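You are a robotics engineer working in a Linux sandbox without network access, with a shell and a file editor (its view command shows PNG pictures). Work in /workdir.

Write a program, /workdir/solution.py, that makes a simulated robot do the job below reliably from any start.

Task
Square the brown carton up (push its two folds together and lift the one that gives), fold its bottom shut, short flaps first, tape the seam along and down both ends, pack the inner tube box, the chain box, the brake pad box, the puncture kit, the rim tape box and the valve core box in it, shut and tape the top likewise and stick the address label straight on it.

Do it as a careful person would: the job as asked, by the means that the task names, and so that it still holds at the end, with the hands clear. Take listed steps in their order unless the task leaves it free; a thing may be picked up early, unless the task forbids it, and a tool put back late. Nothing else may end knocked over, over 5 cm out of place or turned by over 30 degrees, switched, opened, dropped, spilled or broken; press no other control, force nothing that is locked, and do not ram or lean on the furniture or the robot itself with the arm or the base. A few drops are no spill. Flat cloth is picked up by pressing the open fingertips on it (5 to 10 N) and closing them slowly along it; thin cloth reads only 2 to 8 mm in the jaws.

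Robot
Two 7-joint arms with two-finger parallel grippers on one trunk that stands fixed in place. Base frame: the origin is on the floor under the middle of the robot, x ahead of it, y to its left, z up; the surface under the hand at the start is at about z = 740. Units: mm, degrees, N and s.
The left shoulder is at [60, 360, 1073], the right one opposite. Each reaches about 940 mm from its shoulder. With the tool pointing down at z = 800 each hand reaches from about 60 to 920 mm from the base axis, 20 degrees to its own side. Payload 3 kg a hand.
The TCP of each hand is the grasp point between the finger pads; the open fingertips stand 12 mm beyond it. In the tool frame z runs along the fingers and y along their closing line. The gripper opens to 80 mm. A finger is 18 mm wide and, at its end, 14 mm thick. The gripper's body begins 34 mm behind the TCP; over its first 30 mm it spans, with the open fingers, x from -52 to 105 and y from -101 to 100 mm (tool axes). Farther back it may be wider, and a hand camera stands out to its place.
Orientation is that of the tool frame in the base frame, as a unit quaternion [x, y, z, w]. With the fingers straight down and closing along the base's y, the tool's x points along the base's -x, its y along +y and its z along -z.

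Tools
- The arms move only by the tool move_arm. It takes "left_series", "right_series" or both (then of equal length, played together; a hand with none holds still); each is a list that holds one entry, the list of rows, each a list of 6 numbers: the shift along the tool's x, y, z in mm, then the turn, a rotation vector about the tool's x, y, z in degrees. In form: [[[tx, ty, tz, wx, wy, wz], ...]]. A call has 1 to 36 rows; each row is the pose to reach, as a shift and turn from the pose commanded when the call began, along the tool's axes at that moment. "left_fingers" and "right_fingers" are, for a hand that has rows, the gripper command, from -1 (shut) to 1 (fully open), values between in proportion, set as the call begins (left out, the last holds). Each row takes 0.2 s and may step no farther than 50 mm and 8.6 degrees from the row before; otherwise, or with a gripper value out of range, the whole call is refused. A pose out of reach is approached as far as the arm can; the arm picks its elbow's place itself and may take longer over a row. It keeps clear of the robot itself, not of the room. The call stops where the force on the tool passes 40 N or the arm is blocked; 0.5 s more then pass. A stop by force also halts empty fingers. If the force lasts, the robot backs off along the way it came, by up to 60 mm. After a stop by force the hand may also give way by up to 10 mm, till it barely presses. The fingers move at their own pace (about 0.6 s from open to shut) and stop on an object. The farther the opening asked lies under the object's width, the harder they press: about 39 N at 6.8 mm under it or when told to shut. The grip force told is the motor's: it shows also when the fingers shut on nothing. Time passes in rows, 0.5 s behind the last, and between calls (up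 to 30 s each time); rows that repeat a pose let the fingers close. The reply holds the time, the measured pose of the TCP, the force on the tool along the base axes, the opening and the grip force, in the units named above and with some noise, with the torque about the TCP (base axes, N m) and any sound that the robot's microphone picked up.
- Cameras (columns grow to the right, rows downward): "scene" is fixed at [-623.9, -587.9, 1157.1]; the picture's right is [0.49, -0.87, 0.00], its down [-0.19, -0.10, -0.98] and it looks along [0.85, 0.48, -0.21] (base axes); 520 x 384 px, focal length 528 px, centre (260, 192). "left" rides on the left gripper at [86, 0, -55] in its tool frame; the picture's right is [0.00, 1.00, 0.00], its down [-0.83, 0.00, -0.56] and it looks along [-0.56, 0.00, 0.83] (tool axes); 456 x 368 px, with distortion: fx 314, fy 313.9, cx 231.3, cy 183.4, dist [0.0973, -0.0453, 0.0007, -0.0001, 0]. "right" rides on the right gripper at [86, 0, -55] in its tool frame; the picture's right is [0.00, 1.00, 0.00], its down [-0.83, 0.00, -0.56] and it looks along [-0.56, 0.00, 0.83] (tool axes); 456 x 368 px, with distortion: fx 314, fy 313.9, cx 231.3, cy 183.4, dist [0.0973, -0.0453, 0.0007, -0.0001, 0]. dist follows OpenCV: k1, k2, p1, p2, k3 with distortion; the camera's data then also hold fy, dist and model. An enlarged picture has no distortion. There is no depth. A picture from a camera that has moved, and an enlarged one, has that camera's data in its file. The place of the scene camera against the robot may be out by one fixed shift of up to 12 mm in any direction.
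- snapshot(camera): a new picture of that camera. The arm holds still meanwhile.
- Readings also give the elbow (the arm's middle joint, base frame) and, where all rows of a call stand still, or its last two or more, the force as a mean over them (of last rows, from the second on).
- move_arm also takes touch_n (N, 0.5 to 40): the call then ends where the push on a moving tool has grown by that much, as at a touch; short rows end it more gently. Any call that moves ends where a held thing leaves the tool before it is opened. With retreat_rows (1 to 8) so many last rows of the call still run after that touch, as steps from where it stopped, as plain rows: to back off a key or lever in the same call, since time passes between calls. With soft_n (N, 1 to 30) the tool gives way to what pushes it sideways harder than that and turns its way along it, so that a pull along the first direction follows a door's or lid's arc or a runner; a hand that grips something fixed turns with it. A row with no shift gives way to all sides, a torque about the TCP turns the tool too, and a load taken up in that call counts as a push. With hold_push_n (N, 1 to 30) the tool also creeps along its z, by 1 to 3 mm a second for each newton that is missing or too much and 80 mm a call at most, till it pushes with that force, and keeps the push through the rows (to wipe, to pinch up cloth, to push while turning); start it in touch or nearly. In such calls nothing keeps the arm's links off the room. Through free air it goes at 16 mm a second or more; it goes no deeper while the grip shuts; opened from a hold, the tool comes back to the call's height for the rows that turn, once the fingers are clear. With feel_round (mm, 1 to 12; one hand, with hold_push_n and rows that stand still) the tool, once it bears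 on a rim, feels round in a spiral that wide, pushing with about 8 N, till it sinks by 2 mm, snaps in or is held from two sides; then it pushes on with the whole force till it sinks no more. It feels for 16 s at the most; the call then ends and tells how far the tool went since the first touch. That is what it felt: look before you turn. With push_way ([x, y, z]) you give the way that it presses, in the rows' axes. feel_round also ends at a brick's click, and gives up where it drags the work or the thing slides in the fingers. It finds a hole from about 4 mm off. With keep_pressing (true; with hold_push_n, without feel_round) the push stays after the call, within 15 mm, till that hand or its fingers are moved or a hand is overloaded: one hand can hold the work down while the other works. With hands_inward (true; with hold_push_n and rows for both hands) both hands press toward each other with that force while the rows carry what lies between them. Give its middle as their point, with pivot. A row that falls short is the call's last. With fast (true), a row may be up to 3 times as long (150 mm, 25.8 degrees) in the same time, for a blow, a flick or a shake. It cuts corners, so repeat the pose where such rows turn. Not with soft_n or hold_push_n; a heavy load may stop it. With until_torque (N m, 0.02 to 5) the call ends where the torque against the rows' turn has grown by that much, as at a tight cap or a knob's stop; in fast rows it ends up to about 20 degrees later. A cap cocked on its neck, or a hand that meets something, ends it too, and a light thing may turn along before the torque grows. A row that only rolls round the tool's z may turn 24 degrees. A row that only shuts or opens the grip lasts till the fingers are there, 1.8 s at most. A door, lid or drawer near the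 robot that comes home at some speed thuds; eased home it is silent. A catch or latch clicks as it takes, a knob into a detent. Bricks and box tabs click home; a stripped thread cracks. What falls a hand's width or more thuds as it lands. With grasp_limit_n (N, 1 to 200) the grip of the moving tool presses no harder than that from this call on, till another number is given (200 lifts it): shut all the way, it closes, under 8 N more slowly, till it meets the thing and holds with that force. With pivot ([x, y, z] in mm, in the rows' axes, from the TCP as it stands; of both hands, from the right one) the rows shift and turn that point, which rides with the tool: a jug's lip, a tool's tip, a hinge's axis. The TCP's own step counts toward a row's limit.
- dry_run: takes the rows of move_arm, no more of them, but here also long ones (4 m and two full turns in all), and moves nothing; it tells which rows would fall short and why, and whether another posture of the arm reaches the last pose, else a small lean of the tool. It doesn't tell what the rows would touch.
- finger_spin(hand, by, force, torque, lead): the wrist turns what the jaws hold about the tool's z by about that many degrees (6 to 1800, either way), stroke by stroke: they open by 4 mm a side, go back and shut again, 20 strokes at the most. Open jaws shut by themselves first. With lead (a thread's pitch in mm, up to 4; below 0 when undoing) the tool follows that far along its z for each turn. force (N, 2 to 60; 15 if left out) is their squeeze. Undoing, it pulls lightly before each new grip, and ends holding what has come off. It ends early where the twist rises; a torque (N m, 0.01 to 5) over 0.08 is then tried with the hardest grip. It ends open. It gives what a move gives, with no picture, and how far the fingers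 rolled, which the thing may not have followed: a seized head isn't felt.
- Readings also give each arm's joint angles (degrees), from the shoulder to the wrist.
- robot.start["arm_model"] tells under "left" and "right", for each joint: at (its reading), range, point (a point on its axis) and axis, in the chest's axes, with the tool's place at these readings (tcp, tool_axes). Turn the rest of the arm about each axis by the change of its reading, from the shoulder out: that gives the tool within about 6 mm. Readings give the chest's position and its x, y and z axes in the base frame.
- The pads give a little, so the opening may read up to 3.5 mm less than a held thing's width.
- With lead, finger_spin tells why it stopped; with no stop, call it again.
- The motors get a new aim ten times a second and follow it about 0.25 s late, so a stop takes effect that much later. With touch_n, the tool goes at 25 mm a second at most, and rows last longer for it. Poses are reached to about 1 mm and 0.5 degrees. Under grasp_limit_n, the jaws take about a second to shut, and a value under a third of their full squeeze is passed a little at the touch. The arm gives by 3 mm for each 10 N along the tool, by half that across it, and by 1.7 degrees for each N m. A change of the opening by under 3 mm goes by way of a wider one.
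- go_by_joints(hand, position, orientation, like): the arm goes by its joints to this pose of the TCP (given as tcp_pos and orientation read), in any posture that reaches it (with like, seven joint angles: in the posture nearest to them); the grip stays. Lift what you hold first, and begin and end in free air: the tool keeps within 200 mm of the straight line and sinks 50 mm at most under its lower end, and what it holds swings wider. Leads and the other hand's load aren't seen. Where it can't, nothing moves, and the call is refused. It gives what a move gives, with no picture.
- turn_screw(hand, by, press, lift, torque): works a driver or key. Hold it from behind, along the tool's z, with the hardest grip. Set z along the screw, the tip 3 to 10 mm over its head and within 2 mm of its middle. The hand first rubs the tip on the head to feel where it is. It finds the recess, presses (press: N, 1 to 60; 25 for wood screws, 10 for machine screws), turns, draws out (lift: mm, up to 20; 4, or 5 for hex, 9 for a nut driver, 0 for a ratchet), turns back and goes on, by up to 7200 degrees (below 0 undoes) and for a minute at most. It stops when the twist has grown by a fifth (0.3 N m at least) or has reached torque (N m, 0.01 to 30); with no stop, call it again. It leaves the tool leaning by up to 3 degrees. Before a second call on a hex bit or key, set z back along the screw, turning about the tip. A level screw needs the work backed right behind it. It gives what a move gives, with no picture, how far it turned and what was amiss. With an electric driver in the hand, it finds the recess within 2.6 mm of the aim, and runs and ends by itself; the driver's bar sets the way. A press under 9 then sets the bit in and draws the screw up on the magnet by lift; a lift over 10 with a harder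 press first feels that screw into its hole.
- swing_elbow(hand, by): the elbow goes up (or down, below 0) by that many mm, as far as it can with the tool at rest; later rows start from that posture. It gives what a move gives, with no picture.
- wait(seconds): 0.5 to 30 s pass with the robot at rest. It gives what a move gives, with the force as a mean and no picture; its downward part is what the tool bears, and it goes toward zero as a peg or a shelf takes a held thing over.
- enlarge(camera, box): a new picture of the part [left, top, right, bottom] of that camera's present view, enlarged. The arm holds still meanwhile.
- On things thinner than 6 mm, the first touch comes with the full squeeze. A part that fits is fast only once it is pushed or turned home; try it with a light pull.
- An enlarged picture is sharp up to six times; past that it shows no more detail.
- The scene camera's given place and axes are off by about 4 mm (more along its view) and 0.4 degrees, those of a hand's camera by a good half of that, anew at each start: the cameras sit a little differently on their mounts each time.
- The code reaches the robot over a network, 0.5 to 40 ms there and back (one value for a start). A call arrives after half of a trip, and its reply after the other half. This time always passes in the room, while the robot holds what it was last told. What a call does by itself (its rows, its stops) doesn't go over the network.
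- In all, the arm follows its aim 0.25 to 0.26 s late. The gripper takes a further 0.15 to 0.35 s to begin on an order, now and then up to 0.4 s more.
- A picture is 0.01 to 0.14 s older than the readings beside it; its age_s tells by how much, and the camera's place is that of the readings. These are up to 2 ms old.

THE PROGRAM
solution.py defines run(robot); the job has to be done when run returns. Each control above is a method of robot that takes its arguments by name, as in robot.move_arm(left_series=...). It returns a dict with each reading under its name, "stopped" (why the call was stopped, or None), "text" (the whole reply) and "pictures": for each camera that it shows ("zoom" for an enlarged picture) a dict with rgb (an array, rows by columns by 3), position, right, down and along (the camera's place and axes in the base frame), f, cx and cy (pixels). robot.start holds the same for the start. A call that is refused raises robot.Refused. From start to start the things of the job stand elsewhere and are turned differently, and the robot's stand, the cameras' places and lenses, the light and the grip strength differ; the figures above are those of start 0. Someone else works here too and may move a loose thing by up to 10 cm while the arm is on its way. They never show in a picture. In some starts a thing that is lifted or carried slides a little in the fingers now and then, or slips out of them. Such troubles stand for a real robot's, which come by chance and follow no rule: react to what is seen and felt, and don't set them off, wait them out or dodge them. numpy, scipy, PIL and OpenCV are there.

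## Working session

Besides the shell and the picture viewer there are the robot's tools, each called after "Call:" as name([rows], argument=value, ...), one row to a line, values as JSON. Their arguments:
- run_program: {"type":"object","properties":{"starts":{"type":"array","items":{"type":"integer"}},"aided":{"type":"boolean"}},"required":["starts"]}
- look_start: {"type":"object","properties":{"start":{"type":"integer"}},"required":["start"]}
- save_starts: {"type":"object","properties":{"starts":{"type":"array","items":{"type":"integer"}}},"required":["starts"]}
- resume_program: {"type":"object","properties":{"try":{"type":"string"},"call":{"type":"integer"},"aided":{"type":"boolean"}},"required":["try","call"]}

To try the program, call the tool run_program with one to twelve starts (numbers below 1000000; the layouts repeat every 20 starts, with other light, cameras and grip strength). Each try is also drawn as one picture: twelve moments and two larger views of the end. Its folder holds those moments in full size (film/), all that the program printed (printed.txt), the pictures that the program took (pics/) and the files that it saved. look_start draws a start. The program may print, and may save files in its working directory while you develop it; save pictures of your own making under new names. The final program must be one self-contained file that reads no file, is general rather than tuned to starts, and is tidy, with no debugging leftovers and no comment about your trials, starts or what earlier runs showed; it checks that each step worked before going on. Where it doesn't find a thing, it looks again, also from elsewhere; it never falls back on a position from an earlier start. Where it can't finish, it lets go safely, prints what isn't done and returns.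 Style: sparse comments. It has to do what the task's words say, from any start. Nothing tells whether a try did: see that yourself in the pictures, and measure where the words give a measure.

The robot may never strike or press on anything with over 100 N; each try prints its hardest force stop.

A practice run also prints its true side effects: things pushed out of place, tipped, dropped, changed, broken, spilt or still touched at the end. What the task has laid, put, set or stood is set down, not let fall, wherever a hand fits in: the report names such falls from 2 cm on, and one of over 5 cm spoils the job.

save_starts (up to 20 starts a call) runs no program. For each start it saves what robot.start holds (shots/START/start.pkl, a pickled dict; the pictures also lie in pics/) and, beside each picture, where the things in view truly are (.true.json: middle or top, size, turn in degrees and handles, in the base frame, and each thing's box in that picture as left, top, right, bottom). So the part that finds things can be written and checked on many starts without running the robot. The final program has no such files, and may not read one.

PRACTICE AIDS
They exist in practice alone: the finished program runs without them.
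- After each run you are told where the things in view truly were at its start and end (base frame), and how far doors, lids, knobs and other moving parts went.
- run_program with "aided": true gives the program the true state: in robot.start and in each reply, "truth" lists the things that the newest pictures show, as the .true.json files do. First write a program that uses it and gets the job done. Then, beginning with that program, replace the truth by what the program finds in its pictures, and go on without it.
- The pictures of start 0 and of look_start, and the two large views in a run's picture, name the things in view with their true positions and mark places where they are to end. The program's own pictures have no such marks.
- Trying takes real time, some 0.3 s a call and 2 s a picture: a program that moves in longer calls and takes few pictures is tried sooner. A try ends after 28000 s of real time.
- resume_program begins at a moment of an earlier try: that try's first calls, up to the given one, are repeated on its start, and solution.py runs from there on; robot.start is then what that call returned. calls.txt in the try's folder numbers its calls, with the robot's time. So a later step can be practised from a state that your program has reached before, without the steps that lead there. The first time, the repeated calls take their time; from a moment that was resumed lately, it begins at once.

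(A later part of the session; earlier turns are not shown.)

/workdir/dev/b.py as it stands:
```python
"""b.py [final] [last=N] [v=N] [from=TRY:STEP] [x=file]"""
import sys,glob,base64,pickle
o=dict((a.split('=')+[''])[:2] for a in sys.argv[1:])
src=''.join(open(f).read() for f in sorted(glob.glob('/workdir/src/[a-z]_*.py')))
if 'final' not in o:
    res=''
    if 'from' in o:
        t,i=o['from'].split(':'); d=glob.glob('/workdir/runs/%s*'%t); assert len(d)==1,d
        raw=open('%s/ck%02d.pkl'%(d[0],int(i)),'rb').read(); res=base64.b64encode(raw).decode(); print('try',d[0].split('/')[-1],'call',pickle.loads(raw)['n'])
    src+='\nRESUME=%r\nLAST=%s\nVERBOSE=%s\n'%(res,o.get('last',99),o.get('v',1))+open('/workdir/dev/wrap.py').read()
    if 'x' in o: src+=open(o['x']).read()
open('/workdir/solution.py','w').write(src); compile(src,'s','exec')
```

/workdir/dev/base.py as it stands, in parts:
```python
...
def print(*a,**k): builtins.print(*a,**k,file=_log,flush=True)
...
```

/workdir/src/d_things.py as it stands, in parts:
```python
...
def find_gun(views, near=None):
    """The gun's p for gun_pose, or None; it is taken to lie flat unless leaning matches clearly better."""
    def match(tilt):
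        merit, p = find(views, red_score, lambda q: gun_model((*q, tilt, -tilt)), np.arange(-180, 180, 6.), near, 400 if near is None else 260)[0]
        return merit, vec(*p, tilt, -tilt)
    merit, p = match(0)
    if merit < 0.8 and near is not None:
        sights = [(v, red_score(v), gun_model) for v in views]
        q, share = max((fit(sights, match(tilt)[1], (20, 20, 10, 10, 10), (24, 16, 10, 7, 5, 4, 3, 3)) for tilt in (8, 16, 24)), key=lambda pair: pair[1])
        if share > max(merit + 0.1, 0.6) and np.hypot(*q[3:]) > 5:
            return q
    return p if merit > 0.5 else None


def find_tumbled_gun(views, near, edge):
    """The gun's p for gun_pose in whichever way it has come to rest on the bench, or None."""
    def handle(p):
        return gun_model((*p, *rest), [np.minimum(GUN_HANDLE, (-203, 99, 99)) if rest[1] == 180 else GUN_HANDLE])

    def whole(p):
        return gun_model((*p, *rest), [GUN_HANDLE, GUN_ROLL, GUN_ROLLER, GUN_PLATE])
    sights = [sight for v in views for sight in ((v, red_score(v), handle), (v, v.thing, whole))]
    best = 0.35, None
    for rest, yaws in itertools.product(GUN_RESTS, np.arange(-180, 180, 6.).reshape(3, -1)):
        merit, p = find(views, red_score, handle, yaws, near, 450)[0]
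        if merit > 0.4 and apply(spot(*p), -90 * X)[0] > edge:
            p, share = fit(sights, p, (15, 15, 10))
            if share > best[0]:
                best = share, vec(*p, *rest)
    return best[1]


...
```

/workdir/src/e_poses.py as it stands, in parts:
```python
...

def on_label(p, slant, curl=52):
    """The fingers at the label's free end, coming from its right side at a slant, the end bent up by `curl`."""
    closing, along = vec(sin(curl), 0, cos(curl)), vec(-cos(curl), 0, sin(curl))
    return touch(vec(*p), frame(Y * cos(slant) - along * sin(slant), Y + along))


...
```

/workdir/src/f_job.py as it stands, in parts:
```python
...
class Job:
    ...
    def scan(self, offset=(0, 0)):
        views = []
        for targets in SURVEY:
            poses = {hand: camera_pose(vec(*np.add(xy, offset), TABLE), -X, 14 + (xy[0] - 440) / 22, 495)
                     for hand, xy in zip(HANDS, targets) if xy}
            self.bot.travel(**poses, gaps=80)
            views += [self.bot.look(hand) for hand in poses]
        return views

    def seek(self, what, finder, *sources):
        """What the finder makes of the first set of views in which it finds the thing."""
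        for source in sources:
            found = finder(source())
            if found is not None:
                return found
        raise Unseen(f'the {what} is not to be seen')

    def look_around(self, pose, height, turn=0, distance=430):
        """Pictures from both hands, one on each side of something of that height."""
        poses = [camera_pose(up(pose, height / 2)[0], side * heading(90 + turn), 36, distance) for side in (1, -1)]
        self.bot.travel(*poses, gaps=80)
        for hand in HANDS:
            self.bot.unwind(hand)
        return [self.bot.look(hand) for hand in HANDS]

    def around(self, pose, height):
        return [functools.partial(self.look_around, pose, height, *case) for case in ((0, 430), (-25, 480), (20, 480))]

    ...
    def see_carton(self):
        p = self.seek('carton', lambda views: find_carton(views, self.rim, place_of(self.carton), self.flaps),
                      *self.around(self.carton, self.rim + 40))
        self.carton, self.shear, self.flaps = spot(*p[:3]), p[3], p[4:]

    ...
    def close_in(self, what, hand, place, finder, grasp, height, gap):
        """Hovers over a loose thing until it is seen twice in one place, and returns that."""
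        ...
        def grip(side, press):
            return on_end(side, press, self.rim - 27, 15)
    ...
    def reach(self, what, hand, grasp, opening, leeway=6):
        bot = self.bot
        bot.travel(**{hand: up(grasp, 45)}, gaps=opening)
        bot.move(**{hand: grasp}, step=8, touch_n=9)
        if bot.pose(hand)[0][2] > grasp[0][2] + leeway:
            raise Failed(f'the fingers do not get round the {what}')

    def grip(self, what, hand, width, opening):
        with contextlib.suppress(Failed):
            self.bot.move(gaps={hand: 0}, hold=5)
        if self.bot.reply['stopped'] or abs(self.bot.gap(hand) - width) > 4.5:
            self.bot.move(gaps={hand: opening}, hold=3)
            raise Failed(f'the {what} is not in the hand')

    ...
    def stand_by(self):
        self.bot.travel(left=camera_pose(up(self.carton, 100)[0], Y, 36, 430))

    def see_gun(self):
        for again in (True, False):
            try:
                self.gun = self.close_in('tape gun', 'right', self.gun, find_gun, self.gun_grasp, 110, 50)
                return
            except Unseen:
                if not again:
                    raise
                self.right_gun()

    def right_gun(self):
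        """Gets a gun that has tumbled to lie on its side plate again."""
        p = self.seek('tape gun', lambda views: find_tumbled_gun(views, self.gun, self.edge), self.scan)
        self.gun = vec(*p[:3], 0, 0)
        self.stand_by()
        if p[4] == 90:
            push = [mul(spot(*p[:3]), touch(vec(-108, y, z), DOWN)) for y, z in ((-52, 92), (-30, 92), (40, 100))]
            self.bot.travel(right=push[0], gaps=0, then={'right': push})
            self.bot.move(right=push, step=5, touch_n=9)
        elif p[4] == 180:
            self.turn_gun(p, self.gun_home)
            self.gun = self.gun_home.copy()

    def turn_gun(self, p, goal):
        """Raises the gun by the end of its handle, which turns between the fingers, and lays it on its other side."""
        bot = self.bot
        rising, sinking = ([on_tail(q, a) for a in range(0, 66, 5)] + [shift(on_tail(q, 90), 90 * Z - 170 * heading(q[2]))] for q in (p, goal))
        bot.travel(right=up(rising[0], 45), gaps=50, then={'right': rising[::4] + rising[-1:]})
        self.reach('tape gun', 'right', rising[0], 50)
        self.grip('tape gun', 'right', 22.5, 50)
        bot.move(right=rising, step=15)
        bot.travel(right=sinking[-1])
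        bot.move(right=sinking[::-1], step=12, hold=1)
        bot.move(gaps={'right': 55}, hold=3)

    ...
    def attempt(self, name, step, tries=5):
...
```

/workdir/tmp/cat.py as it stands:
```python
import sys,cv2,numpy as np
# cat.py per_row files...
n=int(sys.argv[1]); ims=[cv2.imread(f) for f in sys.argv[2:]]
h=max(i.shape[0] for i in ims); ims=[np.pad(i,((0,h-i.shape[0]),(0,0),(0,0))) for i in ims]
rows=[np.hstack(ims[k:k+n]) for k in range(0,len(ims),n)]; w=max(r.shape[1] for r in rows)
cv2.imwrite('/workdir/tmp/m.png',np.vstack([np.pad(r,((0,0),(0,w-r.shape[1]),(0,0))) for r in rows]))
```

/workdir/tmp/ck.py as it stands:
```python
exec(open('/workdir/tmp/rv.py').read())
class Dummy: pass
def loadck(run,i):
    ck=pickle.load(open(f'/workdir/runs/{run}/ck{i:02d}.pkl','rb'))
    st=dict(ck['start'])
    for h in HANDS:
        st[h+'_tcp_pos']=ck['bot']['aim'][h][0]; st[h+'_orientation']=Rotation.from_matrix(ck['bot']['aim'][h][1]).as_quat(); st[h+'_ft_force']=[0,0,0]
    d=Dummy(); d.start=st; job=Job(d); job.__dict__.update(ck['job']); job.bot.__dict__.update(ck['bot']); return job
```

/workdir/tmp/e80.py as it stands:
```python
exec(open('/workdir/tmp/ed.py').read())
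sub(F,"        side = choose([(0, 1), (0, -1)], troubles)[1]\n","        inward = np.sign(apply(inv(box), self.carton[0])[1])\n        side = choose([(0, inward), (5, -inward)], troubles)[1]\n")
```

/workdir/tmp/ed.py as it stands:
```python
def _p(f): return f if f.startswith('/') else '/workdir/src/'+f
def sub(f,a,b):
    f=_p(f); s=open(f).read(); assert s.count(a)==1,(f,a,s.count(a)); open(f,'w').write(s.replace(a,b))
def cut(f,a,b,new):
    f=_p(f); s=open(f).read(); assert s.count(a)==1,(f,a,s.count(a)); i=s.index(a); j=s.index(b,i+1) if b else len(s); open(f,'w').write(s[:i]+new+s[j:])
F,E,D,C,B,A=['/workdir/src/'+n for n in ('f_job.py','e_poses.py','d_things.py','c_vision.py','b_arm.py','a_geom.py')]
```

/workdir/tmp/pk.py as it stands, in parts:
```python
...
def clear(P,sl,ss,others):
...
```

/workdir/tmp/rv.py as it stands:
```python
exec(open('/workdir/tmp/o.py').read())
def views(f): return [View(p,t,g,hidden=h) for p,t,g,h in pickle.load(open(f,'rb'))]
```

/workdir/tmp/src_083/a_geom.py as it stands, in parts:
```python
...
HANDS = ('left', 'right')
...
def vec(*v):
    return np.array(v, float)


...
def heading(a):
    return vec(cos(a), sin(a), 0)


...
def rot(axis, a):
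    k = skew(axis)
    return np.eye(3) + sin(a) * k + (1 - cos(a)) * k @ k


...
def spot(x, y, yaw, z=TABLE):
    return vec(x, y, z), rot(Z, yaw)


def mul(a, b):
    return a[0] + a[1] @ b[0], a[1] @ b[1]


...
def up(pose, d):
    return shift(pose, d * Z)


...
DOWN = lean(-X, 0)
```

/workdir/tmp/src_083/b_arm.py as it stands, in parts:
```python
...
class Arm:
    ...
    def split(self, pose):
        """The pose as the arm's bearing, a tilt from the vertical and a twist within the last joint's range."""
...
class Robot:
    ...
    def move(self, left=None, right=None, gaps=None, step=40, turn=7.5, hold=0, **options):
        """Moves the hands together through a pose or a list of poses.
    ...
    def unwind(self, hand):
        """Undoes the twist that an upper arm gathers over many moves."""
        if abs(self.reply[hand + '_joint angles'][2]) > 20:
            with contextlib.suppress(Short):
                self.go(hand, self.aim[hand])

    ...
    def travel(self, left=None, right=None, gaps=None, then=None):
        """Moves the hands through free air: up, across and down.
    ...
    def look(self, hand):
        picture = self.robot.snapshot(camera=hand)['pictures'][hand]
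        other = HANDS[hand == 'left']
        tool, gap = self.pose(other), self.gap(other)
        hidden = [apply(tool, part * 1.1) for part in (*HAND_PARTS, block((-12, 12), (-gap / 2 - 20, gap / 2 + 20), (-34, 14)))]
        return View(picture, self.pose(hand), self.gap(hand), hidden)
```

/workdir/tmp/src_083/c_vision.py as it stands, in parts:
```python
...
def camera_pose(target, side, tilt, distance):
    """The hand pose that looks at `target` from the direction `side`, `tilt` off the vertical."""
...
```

Call:
run_program(starts=[116], aided=true)

```text
start 116: the program ran to its end; ended at 143 s after 76 calls; force stops 0; side effects: none; picture: runs/086_start116/film.png
truly, at the start (base frame, mm): brown carton middle [614.0, 18.0, 742.0], turned -92.0 degrees; inner tube box middle [579.0, 225.0, 761.0], turned 163.0 degrees; brown carton inside top [570.0, 20.0, 818.0], turned -92.0 degrees; chain box middle [539.0, 366.0, 754.0], turned -17.0 degrees; brake pad box middle [724.0, 203.0, 755.0], turned -63.0 degrees; puncture kit middle [638.0, 344.0, 751.0], turned 93.0 degrees; rim tape box middle [803.0, 114.0, 752.0], turned -85.0 degrees; valve core box middle [830.0, 219.0, 752.0], turned 37.0 degrees; address label middle [647.0, -467.0, 815.0], turned -96.0 degrees; brown carton back wall middle [609.0, -131.0, 751.0], turned to 178.0 degrees (shut 90.0, open 0.0); brown carton back bottom flap middle [520.0, -128.0, 751.0], turned to 0.0 degrees (shut 90.0, open 0.0); brown carton back top flap middle [697.0, -135.0, 751.0], turned to 0.0 degrees (shut 90.0, open 0.0); brown carton front bottom flap middle [526.0, 22.0, 742.0], turned to 0.0 degrees (shut 90.0, open 0.0); red tape gun middle [664.0, -303.0, 769.0],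 turned -5.0 degrees; brown carton left wall middle [616.0, 53.0, 748.0], turned to 2.0 degrees (shut 90.0, open 0.0); brown carton left bottom flap middle [531.0, 57.0, 748.0], turned to 0.0 degrees (shut 90.0, open 0.0)
truly, at the end (base frame, mm): brown carton middle [614.0, 19.0, 742.0], turned -92.0 degrees; inner tube box middle [579.0, 225.0, 761.0], turned 163.0 degrees; brown carton inside top [569.0, 20.0, 818.0], turned -92.0 degrees; chain box middle [539.0, 366.0, 754.0], turned -17.0 degrees; brake pad box middle [724.0, 203.0, 755.0], turned -63.0 degrees; puncture kit middle [638.0, 344.0, 751.0], turned 93.0 degrees; rim tape box middle [803.0, 114.0, 752.0], turned -85.0 degrees; valve core box middle [830.0, 219.0, 752.0], turned 37.0 degrees; address label middle [647.0, -467.0, 815.0], turned -96.0 degrees; red tape gun middle [674.0, -310.0, 769.0], turned -5.0 degrees; brown carton right bottom flap middle [523.0, -163.0, 744.0], turned to -0.0 degrees (shut 90.0, open 0.0); label feeder middle [673.0, -470.0, 777.0], turned -96.0 degrees; brown carton right wall middle [608.0, -166.0, 744.0], turned to 2.0 degrees (shut 90.0, open 0.0); brown carton back bottom flap middle [520.0, -128.0, 751.0], turned to 0.0 degrees (shut 90.0, open 0.0); brown carton back wall middle [609.0, -131.0, 751.0], turned to 178.0 degrees (shut 90.0, open 0.0); brown carton right top flap middle [692.0, -169.0, 744.0], turned to -0.0 degrees (shut 90.0, open 0.0)
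truly, parts that move: brown carton back wall turns from 90 (shut) to 0 (open) degrees: 178 at the start, 178 to 178 on the way, 178 at the end; brown carton back bottom flap turns from 90 (shut) to 0 (open) degrees: 0 at the start, 0 to 0 on the way, 0 at the end; brown carton back top flap turns from 90 (shut) to 0 (open) degrees: 0 at the start, 0 to 0 on the way, 0 at the end; brown carton front bottom flap turns from 90 (shut) to 0 (open) degrees: 0 at the start, 0 to 0 on the way, 0 at the end; brown carton left wall turns from 90 (shut) to 0 (open) degrees: 2 at the start, 2 to 2 on the way, 2 at the end; brown carton left bottom flap turns from 90 (shut) to 0 (open) degrees: 0 at the start, 0 to 0 on the way, 0 at the end; brown carton right bottom flap turns from 90 (shut) to 0 (open) degrees: -0 at the start, -0 to -0 on the way, -0 at the end; brown carton right wall turns from 90 (shut) to 0 (open) degrees: 2 at the start, 2 to 2 on the way, 2 at the end
```

```bash
cd /workdir; for s in 116; do grep 'STATE\|PLAIN\|HOME\|FAILED\|SOUND\|TEXT\|g22\|g23\|stopped\|find_gun' runs/086_start$s/log.txt | sed 's/  */ /g' | cut -c1-200 | tail -42; echo; done
```

```text
 10 find_gun [ 801.3 -361.6 -4.7 0. 0. ] err [1.7 0.7] 0.3 0.5s
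 14 find_gun [ 798.5 -360.3 -4.6 0. 0. ] err [-1.2 1.8] 0.4 0.1s
 16 find_gun [ 797. -360.7 -4.7 0. 0. ] err [-2.6 1.6] 0.3 0.1s
 21 move 27s r [ 526 -307 772] F[-0.1 1. 2.5] g22 T[-17 1 -12] 
 22 move 34s r [ 673 -321 1118] F[-0.8 -0.9 -3. ] g22 T[12 10 3] [0, 10, 4, 99, 0, 70, 9] 
 23 move 39s r [ 672 -284 1117] F[ 0. 0.9 -4.1] g22 T[ 9 10 1] [-8, 11, 16, 98, -3, 72, -151] 
 24 move 40s r [ 672 -280 1116] F[ 1. -0.3 -4.1] g22 T[ 4 12 4] 
 25 move 48s r [ 554 -271 884] F[-0.7 0.7 -0.1] g22 T[25 47 -5] [-6, 8, 14, 145, -20, 14, -149] 
 26 move 52s r [ 518 -267 772] F[0.4 0. 0.4] g22 T[20 38 8] [4, 24, 6, 138, -28, 23, -139] 
 38 find_gun None 2.3s
STATE flipped [ 796.5 -261.3 -5.1 0. 180. ] None ([652.0, -296.0, 767.0], -4.0, 176)
 41 find_gun None 0.5s
 43 find_gun None 0.5s
 53 find_gun None 2.5s
PLAIN the tape gun is not to be seen
 60 move 104s r [ 519 -268 773] F[-0.1 1.9 0.5] g22 T[ 18 -3 -17] 
 61 move 111s r [ 668 -281 1120] F[ 0.1 -0.5 -2.9] g22 T[9 7 3] [-18, 11, 28, 99, -5, 71, -164] 
 62 move 117s r [ 674 -319 1115] F[-0.1 -0.2 -5.2] g22 T[7 8 4] [-8, 11, 13, 98, -2, 72, -5] 
 63 move 118s r [ 675 -322 1116] F[-0.6 -0.6 -4.3] g22 T[7 9 4] 
 64 move 125s r [ 561 -311 882] F[-1.1 0.7 -0.3] g22 T[ 12 -27 -9] [-4, 9, 8, 145, -14, 13, 22] 
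 65 move 129s r [ 524 -309 770] F[ 0.1 -1.3 -0.1] g22 T[ -4 -26 29] [3, 24, 2, 139, -26, 20, 35] 
 76 find_gun [ 809.1 -368.5 -4.8 0. 0. ] err [-0.4 1.1] 0.2 0.5s
STATE back [ 811.4 -365.8 -4.2 0. 0. ] [ 809.1 -368.5 -4.8 0. 0. ] ([674.0, -310.0, 769.0], -5.0, 0)
HOME [ 797. -360.7 -4.7 0. 0. ]
```

```bash
cd /workdir; cat > tmp/g1.py <<'EOF'
exec(open('/workdir/tmp/ck.py').read())
import glob,time,sys
fs=['083_start118/v206_gun','084_start116/v038_scanflipped','086_start116/v038_scanflipped','086_start116/v076_scanback']+['083_start%d/v010_flat'%k for k in (101,112,116)]
f0=fit; S=[]
def fit(s,*a):
    r=f0(s,*a)
    if len(a)==2: L=sys._getframe(1).f_locals; S.append('%d:%d/%d/%d'%(L['rest'][1],r[0][2],100*L['merit'],100*r[1]))
    return r
for f in fs:
    vs=views('/workdir/runs/%s.pkl'%f); j=loadck('083'+f.split('/')[0][3:],6); near=j.gun; S.clear()
    t0=time.time(); r=find_tumbled_gun(vs,near,j.edge)
    print(f,len(vs),*S,r,'%.1fs'%(time.time()-t0))
EOF
python3 tmp/g1.py
cat > tmp/xg2.py <<'EOF'

def experiment(job, px):
    job.attempt('back', job.put_gun_back, 2)
    job.see_carton()
EOF
python3 dev/b.py from=083_start118:7 x=tmp/xg2.py
```

```text
083_start118/v206_gun 6 0:-200/58/38 0:-19/64/43 0:159/62/40 90:-199/71/43 90:-22/93/80 90:160/80/43 180:-199/57/36 180:-22/74/43 180:159/74/37 [ 761.2 -267.5  -23.    -6.    90. ] 2.1s
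084_start116/v038_scanflipped 6 180:-62/55/27 180:-61/53/27 None 1.3s
086_start116/v038_scanflipped 6 0:-4/78/47 90:-4/80/61 180:-62/52/31 180:-5/81/79 [ 796.5 -261.3   -5.1    0.   180. ] 1.5s
086_start116/v076_scanback 6 0:-184/98/45 0:-4/97/82 0:175/97/46 90:-184/90/42 90:-5/92/58 90:175/92/43 180:-4/89/48 [ 811.4 -365.8   -4.2    0.     0. ] 1.6s
083_start101/v010_flat 6 0:-177/100/58 0:2/100/76 0:182/100/57 90:-178/95/56 90:4/100/52 90:180/95/56 180:-177/96/49 180:2/96/43 [ 687.7 -369.8    2.1    0.     0. ] 1.7s
083_start112/v010_flat 6 0:0/77/58 90:0/90/42 180:-121/54/21 180:0/63/19 [ 578.4 -336.7   -0.2    0.     0. ] 1.5s
083_start116/v010_flat 6 0:-4/97/78 90:-4/90/57 180:-5/87/40 [ 802.3 -360.3   -4.4    0.     0. ] 1.4s
try 083_start118 call 255
```

```bash
cd /workdir; cat > tmp/e1.py <<'EOF'
exec(open('/workdir/tmp/ed.py').read())
sub(D,'best = 0.35, None','best = 0.45, None')
sub(D,'if merit > 0.4 and apply','if merit > 0.6 and apply')
EOF
python3 tmp/e1.py; python3 dev/b.py from=083_start118:7 x=tmp/xg2.py
```

```text
try 083_start118 call 255
```

Call:
resume_program(try="083_start118", call=255, aided=true)

```text
start 118: the program ran to its end; ended at 620 s after 145 calls; force stops 1, the hardest at 40 N; side effects: none; picture: runs/087_start118/film.png
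truly, at the start (base frame, mm): brown carton middle [606.0, 203.0, 742.0], turned -79.0 degrees; inner tube box middle [784.0, 269.0, 761.0], turned -107.0 degrees; brown carton inside top [562.0, 194.0, 818.0], turned -79.0 degrees; chain box middle [499.0, 507.0, 754.0], turned -104.0 degrees; brake pad box middle [577.0, 378.0, 755.0], turned 142.0 degrees; puncture kit middle [727.0, 404.0, 751.0], turned -47.0 degrees; rim tape box middle [829.0, 399.0, 752.0], turned -122.0 degrees; valve core box middle [726.0, 484.0, 752.0], turned -177.0 degrees; address label middle [505.0, -300.0, 815.0], turned -91.0 degrees; brown carton back bottom flap middle [547.0, 39.0, 751.0], turned to 0.0 degrees (shut 90.0, open 0.0); brown carton right bottom flap middle [558.0, 5.0, 744.0], turned to -0.0 degrees (shut 90.0, open 0.0); brown carton back wall middle [634.0, 56.0, 751.0], turned to 178.0 degrees (shut 90.0, open 0.0); brown carton front bottom flap middle [519.0, 186.0, 742.0], turned to 0.0 degrees (shut 90.0, open 0.0); brown carton left bottom flap middle [516.0, 221.0, 748.0], turned to 0.0 degrees (shut 90.0, open 0.0); brown carton back top flap middle [722.0, 72.0, 751.0], turned to 0.0 degrees (shut 90.0, open 0.0); red tape gun middle [632.0, -141.0, 769.0], turned 1.0 degrees
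truly, at the end (base frame, mm): brown carton middle [521.0, 136.0, 866.0], turned -159.0 degrees; inner tube box middle [784.0, 269.0, 761.0], turned -107.0 degrees; brown carton inside top [548.0, 65.0, 911.0], turned -159.0 degrees; chain box middle [499.0, 507.0, 754.0], turned -104.0 degrees; brake pad box middle [577.0, 378.0, 755.0], turned 142.0 degrees; puncture kit middle [727.0, 404.0, 751.0], turned -47.0 degrees; rim tape box middle [829.0, 399.0, 752.0], turned -122.0 degrees; valve core box middle [726.0, 484.0, 752.0], turned -177.0 degrees; address label middle [505.0, -300.0, 815.0], turned -91.0 degrees; brown carton front bottom flap middle [534.0, 101.0, 917.0], turned to 90.3 degrees (shut 90.0, open 0.0); brown carton back bottom flap middle [555.0, 26.0, 917.0], turned to 90.2 degrees (shut 90.0, open 0.0); brown carton right bottom flap middle [476.0, 36.0, 913.0], turned to 90.0 degrees (shut 90.0, open 0.0); brown carton left bottom flap middle [613.0, 91.0, 913.0], turned to 90.0 degrees (shut 90.0, open 0.0); brown carton back wall middle [569.0, -10.0, 866.0], turned to 92.5 degrees (shut 90.0, open 0.0); brown carton right wall middle [440.0, 24.0, 866.0], turned to 87.5 degrees (shut 90.0, open 0.0); brown carton left wall middle [649.0, 103.0, 866.0], turned to 87.5 degrees (shut 90.0, open 0.0)
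truly, parts that move: brown carton back bottom flap turns from 90 (shut) to 0 (open) degrees: 0 at the start, 0 to 90.3 on the way, 90.2 at the end; brown carton right bottom flap turns from 90 (shut) to 0 (open) degrees: -0 at the start, -0 to 162.2 on the way, 90 at the end; brown carton back wall turns from 90 (shut) to 0 (open) degrees: 178 at the start, 46.7 to 178 on the way, 92.5 at the end; brown carton front bottom flap turns from 90 (shut) to 0 (open) degrees: 0 at the start, 0 to 90.3 on the way, 90.3 at the end; brown carton left bottom flap turns from 90 (shut) to 0 (open) degrees: 0 at the start, 0 to 166.3 on the way, 90 at the end; brown carton back top flap turns from 90 (shut) to 0 (open) degrees: 0 at the start, 0 to 1.4 on the way, 0.6 at the end; brown carton left wall turns from 90 (shut) to 0 (open) degrees: 2 at the start, 2 to 133.3 on the way, 87.5 at the end; brown carton left top flap turns from 90 (shut) to 0 (open) degrees: 0 at the start, 0 to 0 on the way, 0 at the end
back: stopped in row 6 (right hand): the force on the tool passed its limit at 40 N (the readings are from after the stop); the commanded pose is now the measured one
back: stopped in row 3 (right hand): the held thing left the tool; the commanded pose is now the measured one
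```

```bash
cd /workdir; grep -v 'choose\|^  *\[' runs/087_start118/log.txt | sed 's/  */ /g' | cut -c1-170 | tail -60
```

```text
 325 move 499s l [ 548 332 1121] F[ 0.8 0.4 -0.7] g80 r [ 548 -299 1121] F[-0.4 -0.7 0. ] g79 
 328 move 502s l [ 548 19 1121] F[-0.8 0.5 0.7] g80 [9, 13, 27, 95, 0, 82, 36] 
 330 move 505s l [ 382 19 1138] F[-0.4 -0.1 0.8] g80 
 331 find_gun [ 790.8 -172.3 1.7 -4.4 -3.2] err [ 2.1 18.6] 0.7 2.6s
 332 move 511s r [ 624 -145 1044] F[-0.4 0.4 0.8] g49 
 333 move 513s r [ 625 -144 877] F[-0.3 0.7 -0.6] g49 
 334 find_gun None 0.5s
 335 move 515s r [ 621 -144 1069] F[ 1. -0.5 0.2] g80 
 336 find_gun None 0.5s
 337 move 519s l [ 384 332 1138] F[-0.3 0.4 -0.5] g80 [-3, -29, 6, 135, 4, 94, 1] r [ 384 -300 1139] F[ 0.2 0.3 -0.6] g80 [82, -57, -53, 132, -27, 104, 48] 
 340 move 521s l [ 547 328 1122] F[-0.2 -0.2 0.2] g80 r [ 545 -300 1120] F[1. 0. 0.5] g80 
 343 move 525s l [ 547 20 1121] F[-0.3 -0.8 0.1] g80 [13, 12, 23, 95, 1, 81, 35] 
 345 move 528s l [ 382 20 1139] F[-0.2 0.2 0.1] g80 
 346 find_gun [ 791.1 -172.4 1.6 -4.6 -3. ] err [ 2.4 18.5] 0.6 2.4s
 347 move 533s r [ 615 -144 1044] F[ 0. -0.2 0. ] g50 
 348 move 535s l [ 382 20 1138] F[-0.3 -0.1 0.6] g80 [15, -7, 25, 114, 16, 88, 36] r [ 615 -145 824] F[ 0.3 -0.1 2.6] g49 [148, -51, -120, 116, -79, 56, 72] stopped in ro
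PRINT back: stopped in row 6 (right hand): the force on the tool passed its limit at 40 N (the readings are from after the stop); the commanded pose is now the measured o
 349 move 538s r [ 611 -141 1060] F[ 0.2 0.1 -0.9] g50 [130, -35, -93, 112, -55, 72, 56] 
 350 move 539s l [ 388 19 1156] F[ 1.7 -0.3 0.2] g80 
 351 move 542s l [ 543 227 1145] F[0.4 0.1 0.3] g80 [13, -11, 2, 120, 2, 71, -76] r [ 543 -103 1145] F[ 0. 0.5 -0.4] g79 [128, -53, -73, 108, -49, 90, -28] 
 352 go_b 546s r [ 542 -104 1144] F[ 0.1 0. -0.1] g79 [31, -3, -4, 112, 2, 71, -63] 
 354 find_carton [542.7 61.7 20.9 2.8 90. 90. 83.1 83.2] err [6.2 0.4] -0.1 | C[521.0, 136.0, 866.0] y-159.0 t90 bbf=90.2 bw=92.5 fbf=90.3 lbf=90 lw=87.5 rbf=90 rw=87.5 0
 355 move 547s l [ 543 226 1136] F[ 0.3 -1.2 0.3] g80 
 356 move 548s l [ 542 227 1136] F[-0.9 -0.5 -0.4] g80 
 357 move 551s r [ 622 -145 1044] F[-0.1 0.7 -0.6] g50 [31, 8, -7, 116, -18, 51, 33] 
 358 move 553s r [ 623 -145 878] F[-0.3 -0.2 0.5] g50 
 359 find_gun None 0.6s
 360 move 556s r [ 623 -145 1068] F[-0.6 -0.1 -0.7] g80 
 361 find_gun None 0.5s
 362 move 560s l [ 382 329 1139] F[ 0.1 -1.1 0.3] g80 [-2, -29, 6, 135, 4, 94, 2] r [ 382 -299 1138] F[0.9 0.2 0.4] g80 [22, -29, -11, 135, -1, 93, 13] 
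 365 move 562s l [ 548 330 1121] F[-0.4 0.4 0.6] g80 r [ 547 -300 1121] F[-0.1 0.6 0.8] g80 
 368 move 565s l [ 548 20 1120] F[ 0.4 -0.3 -0.7] g80 [14, 12, 22, 95, 1, 81, 35] 
 370 move 567s l [ 383 19 1140] F[0.2 0.4 0.2] g80 
 371 find_gun [ 789.6 -176.4 1.2 -4.2 -2.8] err [ 2.2 18.8] 0.2 2.5s
 372 move 575s r [ 622 -149 1046] F[-0.7 0.3 1.5] g50 
 373 move 577s r [ 623 -149 878] F[-0.3 -0.2 0. ] g50 
 374 find_gun None 0.9s
 375 move 580s r [ 621 -145 1067] F[ 1. -1.1 -0.6] g80 
 376 find_gun None 0.7s
 377 move 584s l [ 382 331 1139] F[ 0.2 -0.7 -0.7] g80 [3, -29, 1, 135, 2, 94, 4] r [ 382 -300 1140] F[-1.7 -0.3 0.3] g80 [82, -56, -53, 132, -26, 104, 48] 
 380 move 587s l [ 546 330 1122] F[ 0.4 -0.7 0.6] g80 r [ 548 -299 1121] F[-0.5 0. -0.7] g80 
 383 move 590s l [ 550 21 1120] F[ 0.2 0.4 -1.1] g80 [18, 12, 16, 95, 2, 81, 34] 
 385 move 593s l [ 381 19 1139] F[ 0. -0.2 0.4] g80 
 386 find_gun [ 789.1 -175.5 1.3 -4.7 -4. ] err [ 1.8 19.1] 0.3 2.8s
 387 move 599s r [ 613 -150 1047] F[0.4 0.7 0.6] g50 
 388 move 602s r [ 611 -148 813] F[ 0.3 -0.2 0.1] g50 
 389 move 604s l [ 381 20 1139] F[0.7 0.3 0.1] g80 [21, -7, 19, 114, 15, 88, 37] r [ 611 -148 772] F[-0.3 -0.1 -0.2] g50 [152, -58, -123, 113, -87, 62, 76] stopped in row
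 390 move 606s r [ 612 -148 772] F[ 0.5 -0.6 2.2] g31 
 391 move 608s l [ 381 20 1139] F[-0.1 -0.3 0.4] g80 [21, -7, 19, 114, 15, 88, 37] r [ 625 -147 769] F[ 0.5 0.3 -0.5] g30 [153, -59, -123, 110, -87, 63, 75] stopped in ro
PRINT back: stopped in row 3 (right hand): the held thing left the tool; the commanded pose is now the measured one
 392 move 611s r [ 621 -142 1060] F[ 0.7 0. -0.3] g29 [135, -38, -94, 109, -60, 79, 58] 
 393 move 612s l [ 383 19 1142] F[-0.2 -0.2 -0.4] g80 
 393 TEXT left hand out of reach, approached as far as the arm can: row 1 (row 1: the arm would meet the other arm; short by 16.0 mm and 0.0 degrees)
 394 move 616s l [ 543 227 1145] F[0.2 0.6 0.4] g80 [18, -11, -3, 120, 1, 71, -76] r [ 542 -104 1144] F[-0.1 0.3 -0.8] g80 [130, -57, -72, 108, -52, 93, -25] 
 395 go_b 620s r [ 542 -104 1144] F[-0.2 -0.3 -0.6] g80 [31, -3, -3, 112, 2, 71, -63] 
 397 find_carton [543. 61.7 20.9 2.6 90. 90. 83.1 84. ] err [6.0 0.5] -0.1 | C[521.0, 136.0, 866.0] y-159.0 t90 bbf=90.2 bw=92.5 fbf=90.3 lbf=90 lw=87.5 rbf=90 rw=87.5 0.
FAILED Dropped('stopped in row 3 (right hand): the held thing left the tool; the commanded pose is now the measured one') [('experiment', 2182), ('attempt', 2026), ('atte
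 left [ 542.5 227.5 1144.9] aim [ 542.7 226.7 1144.2] [ 18. -11. -3. 120. 1. 71. -75.]
 right [ 542.5 -104.2 1143.9] aim [ 542.5 -104.2 1143.9] [ 31. -3. -3. 112. 2. 71. -63.]
end C[521.0, 136.0, 866.0] y-159.0 t90 bbf=90.2 bw=92.5 fbf=90.3 lbf=90 lw=87.5 rbf=90 rw=87.5
```

```bash
cd /workdir; grep -v 'choose\|^  *\[' runs/087_start118/log.txt | sed 's/  */ /g; s/F\[[^]]*\] //g' | cut -c1-190 | head -42; cd runs/087_start118; ls v*gun.png; python3 ../../tmp/cat.py 3 v334_gun.png v336_gun.png end_scene.png
```

```text
 256 move 391s l [ 543 226 1135] g80 
 257 move 391s l [ 542 227 1135] g80 
 258 move 395s r [ 602 -156 1044] g49 [29, 6, -5, 117, -17, 56, 31] 
 259 move 396s r [ 602 -156 882] g49 
 260 find_gun None 1.0s
 261 move 399s r [ 601 -154 1071] g80 
 262 find_gun None 0.5s
 263 move 404s l [ 382 330 1138] g80 [-21, -31, 21, 135, 9, 95, -6] r [ 383 -301 1138] g80 [22, -29, -11, 135, -1, 93, 13] 
 266 move 406s l [ 546 330 1121] g80 r [ 546 -299 1121] g80 
 269 move 410s l [ 548 21 1122] g80 [-4, 15, 42, 95, -4, 81, 38] 
 271 move 412s l [ 384 19 1139] g80 
 272 find_gun None 2.5s
 273 move 418s l [ 384 329 1139] g80 [-15, -30, 16, 134, 7, 95, -3] r [ 384 -301 1138] g80 [22, -29, -11, 134, -1, 93, 13] 
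 276 move 421s l [ 546 330 1120] g80 r [ 547 -301 1120] g80 
 279 move 425s l [ 547 21 1120] g80 [0, 14, 37, 95, -3, 81, 37] 
 281 move 427s l [ 382 18 1138] g80 
 283 move 432s l [ 542 227 1135] g80 [-1, -11, 15, 121, 5, 70, -79] 
 284 move 435s r [ 641 -272 1032] g0 
 285 move 436s r [ 641 -273 845] g0 
 286 move 441s r [ 678 -187 852] g0 [25, 33, -10, 106, 8, 41, 33] 
 287 move 443s r [ 619 -173 1045] g50 
 288 move 445s r [ 619 -173 881] g50 
 289 find_gun None 0.7s
 290 move 447s r [ 618 -171 1071] g80 
 291 find_gun None 0.6s
 292 move 451s l [ 382 331 1140] g80 [-18, -31, 18, 135, 8, 95, -4] r [ 382 -298 1140] g80 [31, -30, -19, 134, -4, 94, 17] 
 295 move 454s l [ 546 329 1121] g80 r [ 547 -299 1120] g80 
 298 move 456s l [ 546 19 1119] g80 [-2, 14, 40, 95, -4, 81, 38] 
 300 move 458s l [ 382 20 1138] g80 
 301 find_gun [ 790.6 -172. 1.7 -4.8 -3.5] err [ 1.9 18.8] 0.7 2.5s
 302 move 466s r [ 622 -145 1044] g50 
 303 move 467s r [ 623 -145 878] g50 
 304 find_gun None 0.6s
 305 move 470s r [ 623 -144 1069] g80 
 306 find_gun None 0.6s
 307 move 474s l [ 381 331 1136] g80 [-13, -30, 14, 135, 6, 94, -2] r [ 381 -298 1140] g80 [80, -54, -51, 132, -25, 103, 46] 
 310 move 477s l [ 549 328 1122] g80 r [ 546 -301 1120] g80 
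 313 move 479s l [ 546 21 1121] g80 [5, 13, 32, 96, -1, 81, 37] 
 315 move 482s l [ 383 20 1138] g80 
 316 find_gun [ 789.5 -165. 1.4 -7.1 40.6] err [-2.1 15. ] 0.4 2.6s
 317 move 488s r [ 620 -145 1055] g50 
 318 move 490s r [ 621 -144 882] g50 
v260_gun.png
v262_gun.png
v272_gun.png
v289_gun.png
v291_gun.png
v304_gun.png
v306_gun.png
v319_gun.png
v321_gun.png
v334_gun.png
v336_gun.png
v359_gun.png
v361_gun.png
v374_gun.png
v376_gun.png
```

View /workdir/tmp/m.png

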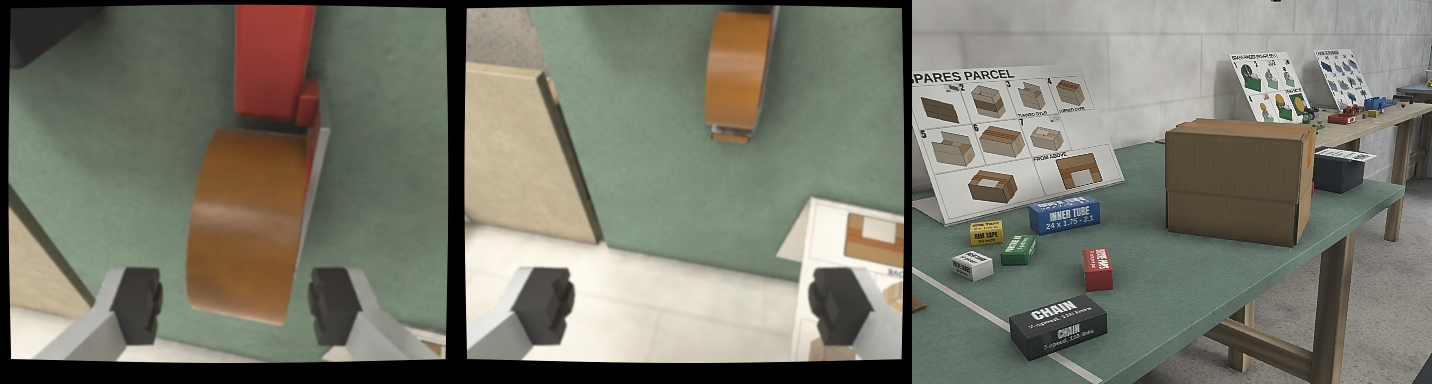

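```bash
cd /workdir; cat > tmp/e1.py <<'EOF'
exec(open('/workdir/tmp/ed.py').read())
sub(F,"((-52, 92), (-30, 92), (40, 100))","((-58, 66), (-44, 66), (-4, 104), (44, 114))")
sub(D,"np.hypot(*q[3:]) > 5:","np.hypot(*q[3:]) > 5 and q[3] > 0:")
sub(F,'''            self.bot.travel(**poses, gaps=80)
            views += [self.bot.look(hand) for hand in poses]
        return views
''','''            views += self.look_from(poses)
        return views

    def look_from(self, poses):
        self.bot.travel(**poses, gaps=80)
        for hand in poses:
            self.bot.unwind(hand)
        return [self.bot.look(hand) for hand in poses]
''')
cut(F,"        poses = [camera_pose(up(pose, height / 2)[0]","    def around",'''        return self.look_from({hand: camera_pose(up(pose, height / 2)[0], side * heading(90 + turn), 36, distance)
                               for hand, side in zip(HANDS, (1, -1))})

''')
EOF
python3 tmp/e1.py; python3 dev/b.py from=083_start118:7 x=tmp/xg2.py
```

```text
try 083_start118 call 255
```

Call:
resume_program(try="083_start118", call=255, aided=true)

```text
start 118: the program ran to its end; ended at 552 s after 110 calls; force stops 0; side effects: none; picture: runs/088_start118/film.png
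truly, at the start (base frame, mm): brown carton middle [606.0, 203.0, 742.0], turned -79.0 degrees; inner tube box middle [784.0, 269.0, 761.0], turned -107.0 degrees; brown carton inside top [562.0, 194.0, 818.0], turned -79.0 degrees; chain box middle [499.0, 507.0, 754.0], turned -104.0 degrees; brake pad box middle [577.0, 378.0, 755.0], turned 142.0 degrees; puncture kit middle [727.0, 404.0, 751.0], turned -47.0 degrees; rim tape box middle [829.0, 399.0, 752.0], turned -122.0 degrees; valve core box middle [726.0, 484.0, 752.0], turned -177.0 degrees; address label middle [505.0, -300.0, 815.0], turned -91.0 degrees; brown carton back bottom flap middle [547.0, 39.0, 751.0], turned to 0.0 degrees (shut 90.0, open 0.0); brown carton right bottom flap middle [558.0, 5.0, 744.0], turned to -0.0 degrees (shut 90.0, open 0.0); brown carton back wall middle [634.0, 56.0, 751.0], turned to 178.0 degrees (shut 90.0, open 0.0); brown carton front bottom flap middle [519.0, 186.0, 742.0], turned to 0.0 degrees (shut 90.0, open 0.0); brown carton left bottom flap middle [516.0, 221.0, 748.0], turned to 0.0 degrees (shut 90.0, open 0.0); brown carton back top flap middle [722.0, 72.0, 751.0], turned to 0.0 degrees (shut 90.0, open 0.0); red tape gun middle [632.0, -141.0, 769.0], turned 1.0 degrees
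truly, at the end (base frame, mm): brown carton middle [521.0, 136.0, 866.0], turned -159.0 degrees; inner tube box middle [784.0, 269.0, 761.0], turned -107.0 degrees; brown carton inside top [548.0, 65.0, 911.0], turned -159.0 degrees; chain box middle [499.0, 507.0, 754.0], turned -104.0 degrees; brake pad box middle [577.0, 378.0, 755.0], turned 142.0 degrees; puncture kit middle [727.0, 404.0, 751.0], turned -47.0 degrees; rim tape box middle [829.0, 399.0, 752.0], turned -122.0 degrees; valve core box middle [726.0, 484.0, 752.0], turned -177.0 degrees; address label middle [505.0, -300.0, 815.0], turned -91.0 degrees; brown carton front bottom flap middle [534.0, 101.0, 917.0], turned to 90.3 degrees (shut 90.0, open 0.0); brown carton back bottom flap middle [555.0, 26.0, 917.0], turned to 90.2 degrees (shut 90.0, open 0.0); brown carton left bottom flap middle [613.0, 91.0, 913.0], turned to 90.0 degrees (shut 90.0, open 0.0); brown carton right bottom flap middle [476.0, 36.0, 913.0], turned to 90.0 degrees (shut 90.0, open 0.0); brown carton back wall middle [569.0, -10.0, 866.0], turned to 92.5 degrees (shut 90.0, open 0.0); brown carton left wall middle [649.0, 103.0, 866.0], turned to 87.5 degrees (shut 90.0, open 0.0); brown carton right wall middle [440.0, 24.0, 866.0], turned to 87.5 degrees (shut 90.0, open 0.0)
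truly, parts that move: brown carton back bottom flap turns from 90 (shut) to 0 (open) degrees: 0 at the start, 0 to 90.2 on the way, 90.2 at the end; brown carton right bottom flap turns from 90 (shut) to 0 (open) degrees: -0 at the start, -0 to 90 on the way, 90 at the end; brown carton back wall turns from 90 (shut) to 0 (open) degrees: 178 at the start, 92.5 to 178 on the way, 92.5 at the end; brown carton front bottom flap turns from 90 (shut) to 0 (open) degrees: 0 at the start, 0 to 90.3 on the way, 90.3 at the end; brown carton left bottom flap turns from 90 (shut) to 0 (open) degrees: 0 at the start, 0 to 90 on the way, 90 at the end; brown carton back top flap turns from 90 (shut) to 0 (open) degrees: 0 at the start, 0 to 0.6 on the way, 0.6 at the end; brown carton right wall turns from 90 (shut) to 0 (open) degrees: 87.5 at the start, 87.5 to 87.5 on the way, 87.5 at the end; brown carton left wall turns from 90 (shut) to 0 (open) degrees: 87.5 at the start, 87.5 to 87.5 on the way, 87.5 at the end
back: the tape gun is not to be seen
back: the tape gun is not to be seen
```

```bash
cd /workdir; grep -v 'choose\|^  *\[' runs/088_start118/log.txt | sed 's/  */ /g; s/F\[[^]]*\] //g' | cut -c1-150 | tail -40
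```

```text
 311 move 478s r [ 619 -172 1044] g50 [20, 10, 3, 110, -16, 64, 52] 
 312 move 479s r [ 620 -172 881] g50 
 313 find_gun None 0.6s
 314 move 481s r [ 617 -171 1071] g79 
 315 find_gun None 0.6s
 316 move 485s l [ 381 328 1138] g80 [1, -29, 3, 135, 3, 94, 4] r [ 383 -300 1138] g79 [17, -29, -7, 135, 0, 93, 12] 
 319 move 487s l [ 546 330 1120] g80 r [ 547 -299 1121] g79 
 322 move 490s l [ 547 19 1124] g80 [17, 12, 18, 95, 2, 81, 34] 
 324 move 492s l [ 384 21 1139] g80 
 325 go_b 493s l [ 382 20 1138] g80 [39, -7, 2, 115, 13, 88, 38] 
 326 find_gun None 2.3s
 327 move 498s l [ 382 329 1140] g80 [27, -31, -19, 134, -5, 95, 13] r [ 382 -300 1139] g79 [16, -29, -6, 134, 1, 94, 11] 
 330 move 501s l [ 548 329 1121] g80 r [ 548 -300 1121] g79 
 331 go_b 503s l [ 547 331 1120] g80 [8, -7, -5, 117, 0, 79, 4] 
 334 move 506s l [ 547 20 1122] g80 [24, 12, 11, 94, 3, 82, 33] 
 336 move 508s l [ 381 20 1138] g80 
 338 move 513s l [ 544 227 1135] g80 [20, -10, -5, 121, 1, 69, -75] 
 339 move 516s r [ 680 -216 1031] g0 
 340 move 518s r [ 682 -216 819] g0 
 341 move 524s r [ 683 -114 865] g0 [26, 36, -4, 99, 3, 46, 21] 
 342 move 527s r [ 624 -120 1037] g50 
 343 move 528s r [ 625 -120 881] g50 
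 344 find_gun None 0.5s
 345 move 530s r [ 624 -121 1071] g80 
 346 find_gun None 0.4s
 347 move 534s l [ 382 330 1139] g80 [1, -29, 3, 135, 2, 94, 3] r [ 382 -302 1139] g80 [24, -29, -14, 134, -2, 94, 14] 
 350 move 537s l [ 546 330 1120] g80 r [ 546 -299 1123] g80 
 353 move 540s l [ 548 22 1120] g80 [17, 12, 18, 95, 2, 81, 34] 
 355 move 543s l [ 382 18 1139] g80 
 356 go_b 544s l [ 383 20 1139] g80 [41, -7, 0, 115, 13, 88, 39] 
 357 find_gun None 2.3s
PRINT back: the tape gun is not to be seen
 358 move 547s r [ 550 -299 1142] g80 
 359 move 548s l [ 389 21 1158] g80 
 360 move 551s l [ 544 226 1143] g80 [34, -11, -18, 120, -2, 70, -73] r [ 543 -104 1144] g80 [35, -3, -7, 111, 1, 71, -63] 
 362 find_carton [542.7 62.1 21.2 3.3 90. 90. 84.4 82.8] err [6.5 -0.0] 0.2 | C[521.0, 136.0, 866.0] y-159.0 t90 bbf=90.2 bw=92.5 fbf=90.3 lbf=90 lw=8
FAILED Unseen('the tape gun is not to be seen') [('experiment', 2184), ('attempt', 2028), ('attempt', 2022), ('put_gun_back', 1712), ('take_gun', 1665
 left [ 543.9 226.2 1143.4] aim [ 542.8 226.7 1144.2] [ 34. -11. -18. 120. -2. 70. -73.]
 right [ 543. -103.9 1144.4] aim [ 542.8 -103.4 1144.2] [ 35. -3. -7. 111. 1. 71. -63.]
end C[521.0, 136.0, 866.0] y-159.0 t90 bbf=90.2 bw=92.5 fbf=90.3 lbf=90 lw=87.5 rbf=90 rw=87.5
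```

```bash
cd /workdir; grep -v 'choose\|^  *\[' runs/088_start118/log.txt | sed 's/  */ /g' | grep -A2 ' g0' | cut -c1-150; cd runs/088_start118; ls v*gun.png | tr '\n' ' '; python3 ../../tmp/cat.py 4 v262_gun.png $(ls v29*_gun.png | tail -1) v344_gun.png v346_gun.png
```

```text
 285 move 434s r [ 639 -279 1033] F[-1.1 0.4 -0.1] g0 
 286 move 436s r [ 638 -280 819] F[-0.5 -1.4 0.9] g0 
 287 move 442s r [ 680 -186 866] F[0.1 0.3 0.3] g0 [25, 32, -10, 106, 8, 43, 34] 
 288 move 444s r [ 619 -173 1044] F[-0.1 0.9 0.1] g49 
 289 move 446s r [ 619 -173 881] F[-0.1 -0.2 -0.1] g49 
--
 339 move 516s r [ 680 -216 1031] F[-0.4 -0.3 1.2] g0 
 340 move 518s r [ 682 -216 819] F[1. 0. 3.3] g0 
 341 move 524s r [ 683 -114 865] F[-0.7 0. -0.7] g0 [26, 36, -4, 99, 3, 46, 21] 
 342 move 527s r [ 624 -120 1037] F[-0.1 -0.8 -0.9] g50 
 343 move 528s r [ 625 -120 881] F[ 0.3 -0.7 0.7] g50 
v260_gun.png v262_gun.png v273_gun.png v290_gun.png v292_gun.png v303_gun.png v313_gun.png v315_gun.png v326_gun.png v344_gun.png v346_gun.png v357_gun.png 
```

View /workdir/tmp/m.png

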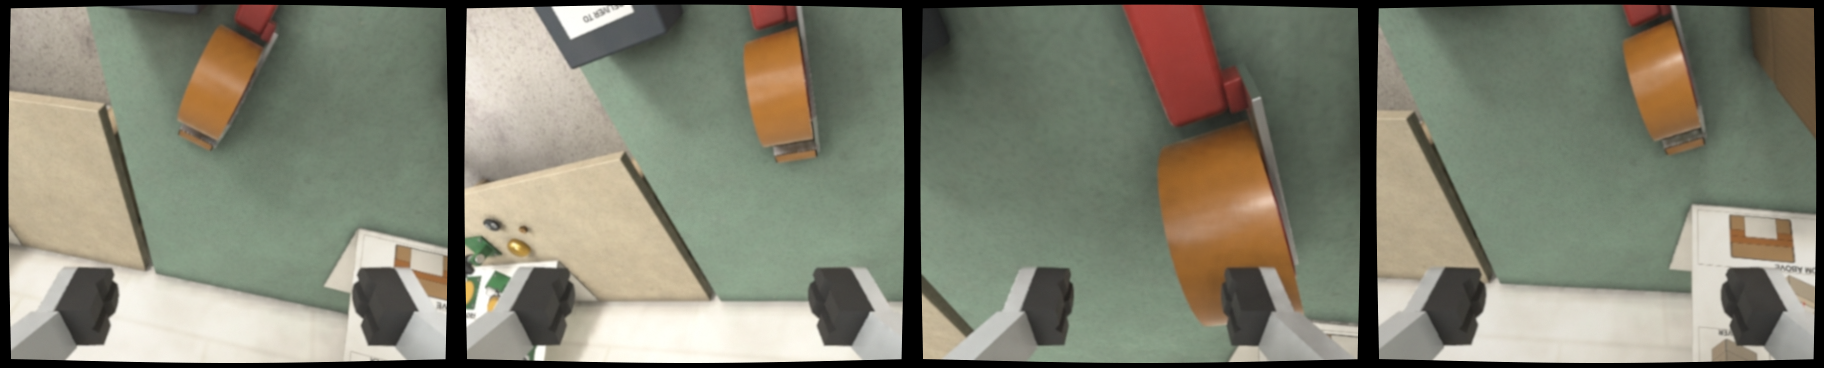

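```bash
cd /workdir; cat > tmp/e1.py <<'EOF'
exec(open('/workdir/tmp/ed.py').read())
sub(E,'def on_label(p, slant','''def on_roll(place, a):
    """The hand on the roll of a gun that stands on its belly and is tipped by a toward its plate."""
    return mul(mul(place, (30 * Y, rot(X, -a))), (vec(-110, -30, 98), DOWN))


def on_label(p, slant''')
cut(F,'    def see_gun','    def turn_gun','''    def see_gun(self):
        def see():
            self.gun = self.close_in('tape gun', 'right', self.gun, find_gun, self.gun_grasp, 110, 50)
        try:
            see()
        except Unseen:
            self.right_gun()
            see()

    def right_gun(self):
        """Gets a gun that has tumbled to lie on its side plate again."""
        p = self.seek('tape gun', lambda views: find_tumbled_gun(views, self.gun, self.edge), self.scan)
        home = self.gun if self.gun_home is None else self.gun_home
        if p[4]:
            self.stand_by()
            (self.tip_gun if p[4] == 90 else self.turn_gun)(p, home)
            self.see_carton()
        self.gun = home.copy() if p[4] else p
        self.stand_by()

    def tip_gun(self, p, goal):
        """Takes the upright gun by its roll and tips it over at the goal."""
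        bot, place = self.bot, mul(spot(*goal[:3]), (-25 * Y, np.eye(3)))
        self.reach('tape gun', 'right', on_roll(spot(*p[:3]), 0), 80)
        self.grip('tape gun', 'right', 49, 80)
        bot.travel(right=up(on_roll(place, 0), 30))
        bot.move(right=[up(on_roll(place, a), 2) for a in range(0, 37, 6)], step=8, hold=1)
        bot.move(gaps={'right': 80}, hold=3)
        bot.move(right=mul(bot.aim['right'], (-60 * Z, np.eye(3))), step=5)

''')
EOF
python3 tmp/e1.py; python3 dev/b.py from=083_start118:7 x=tmp/xg2.py
```

```text
try 083_start118 call 255
```

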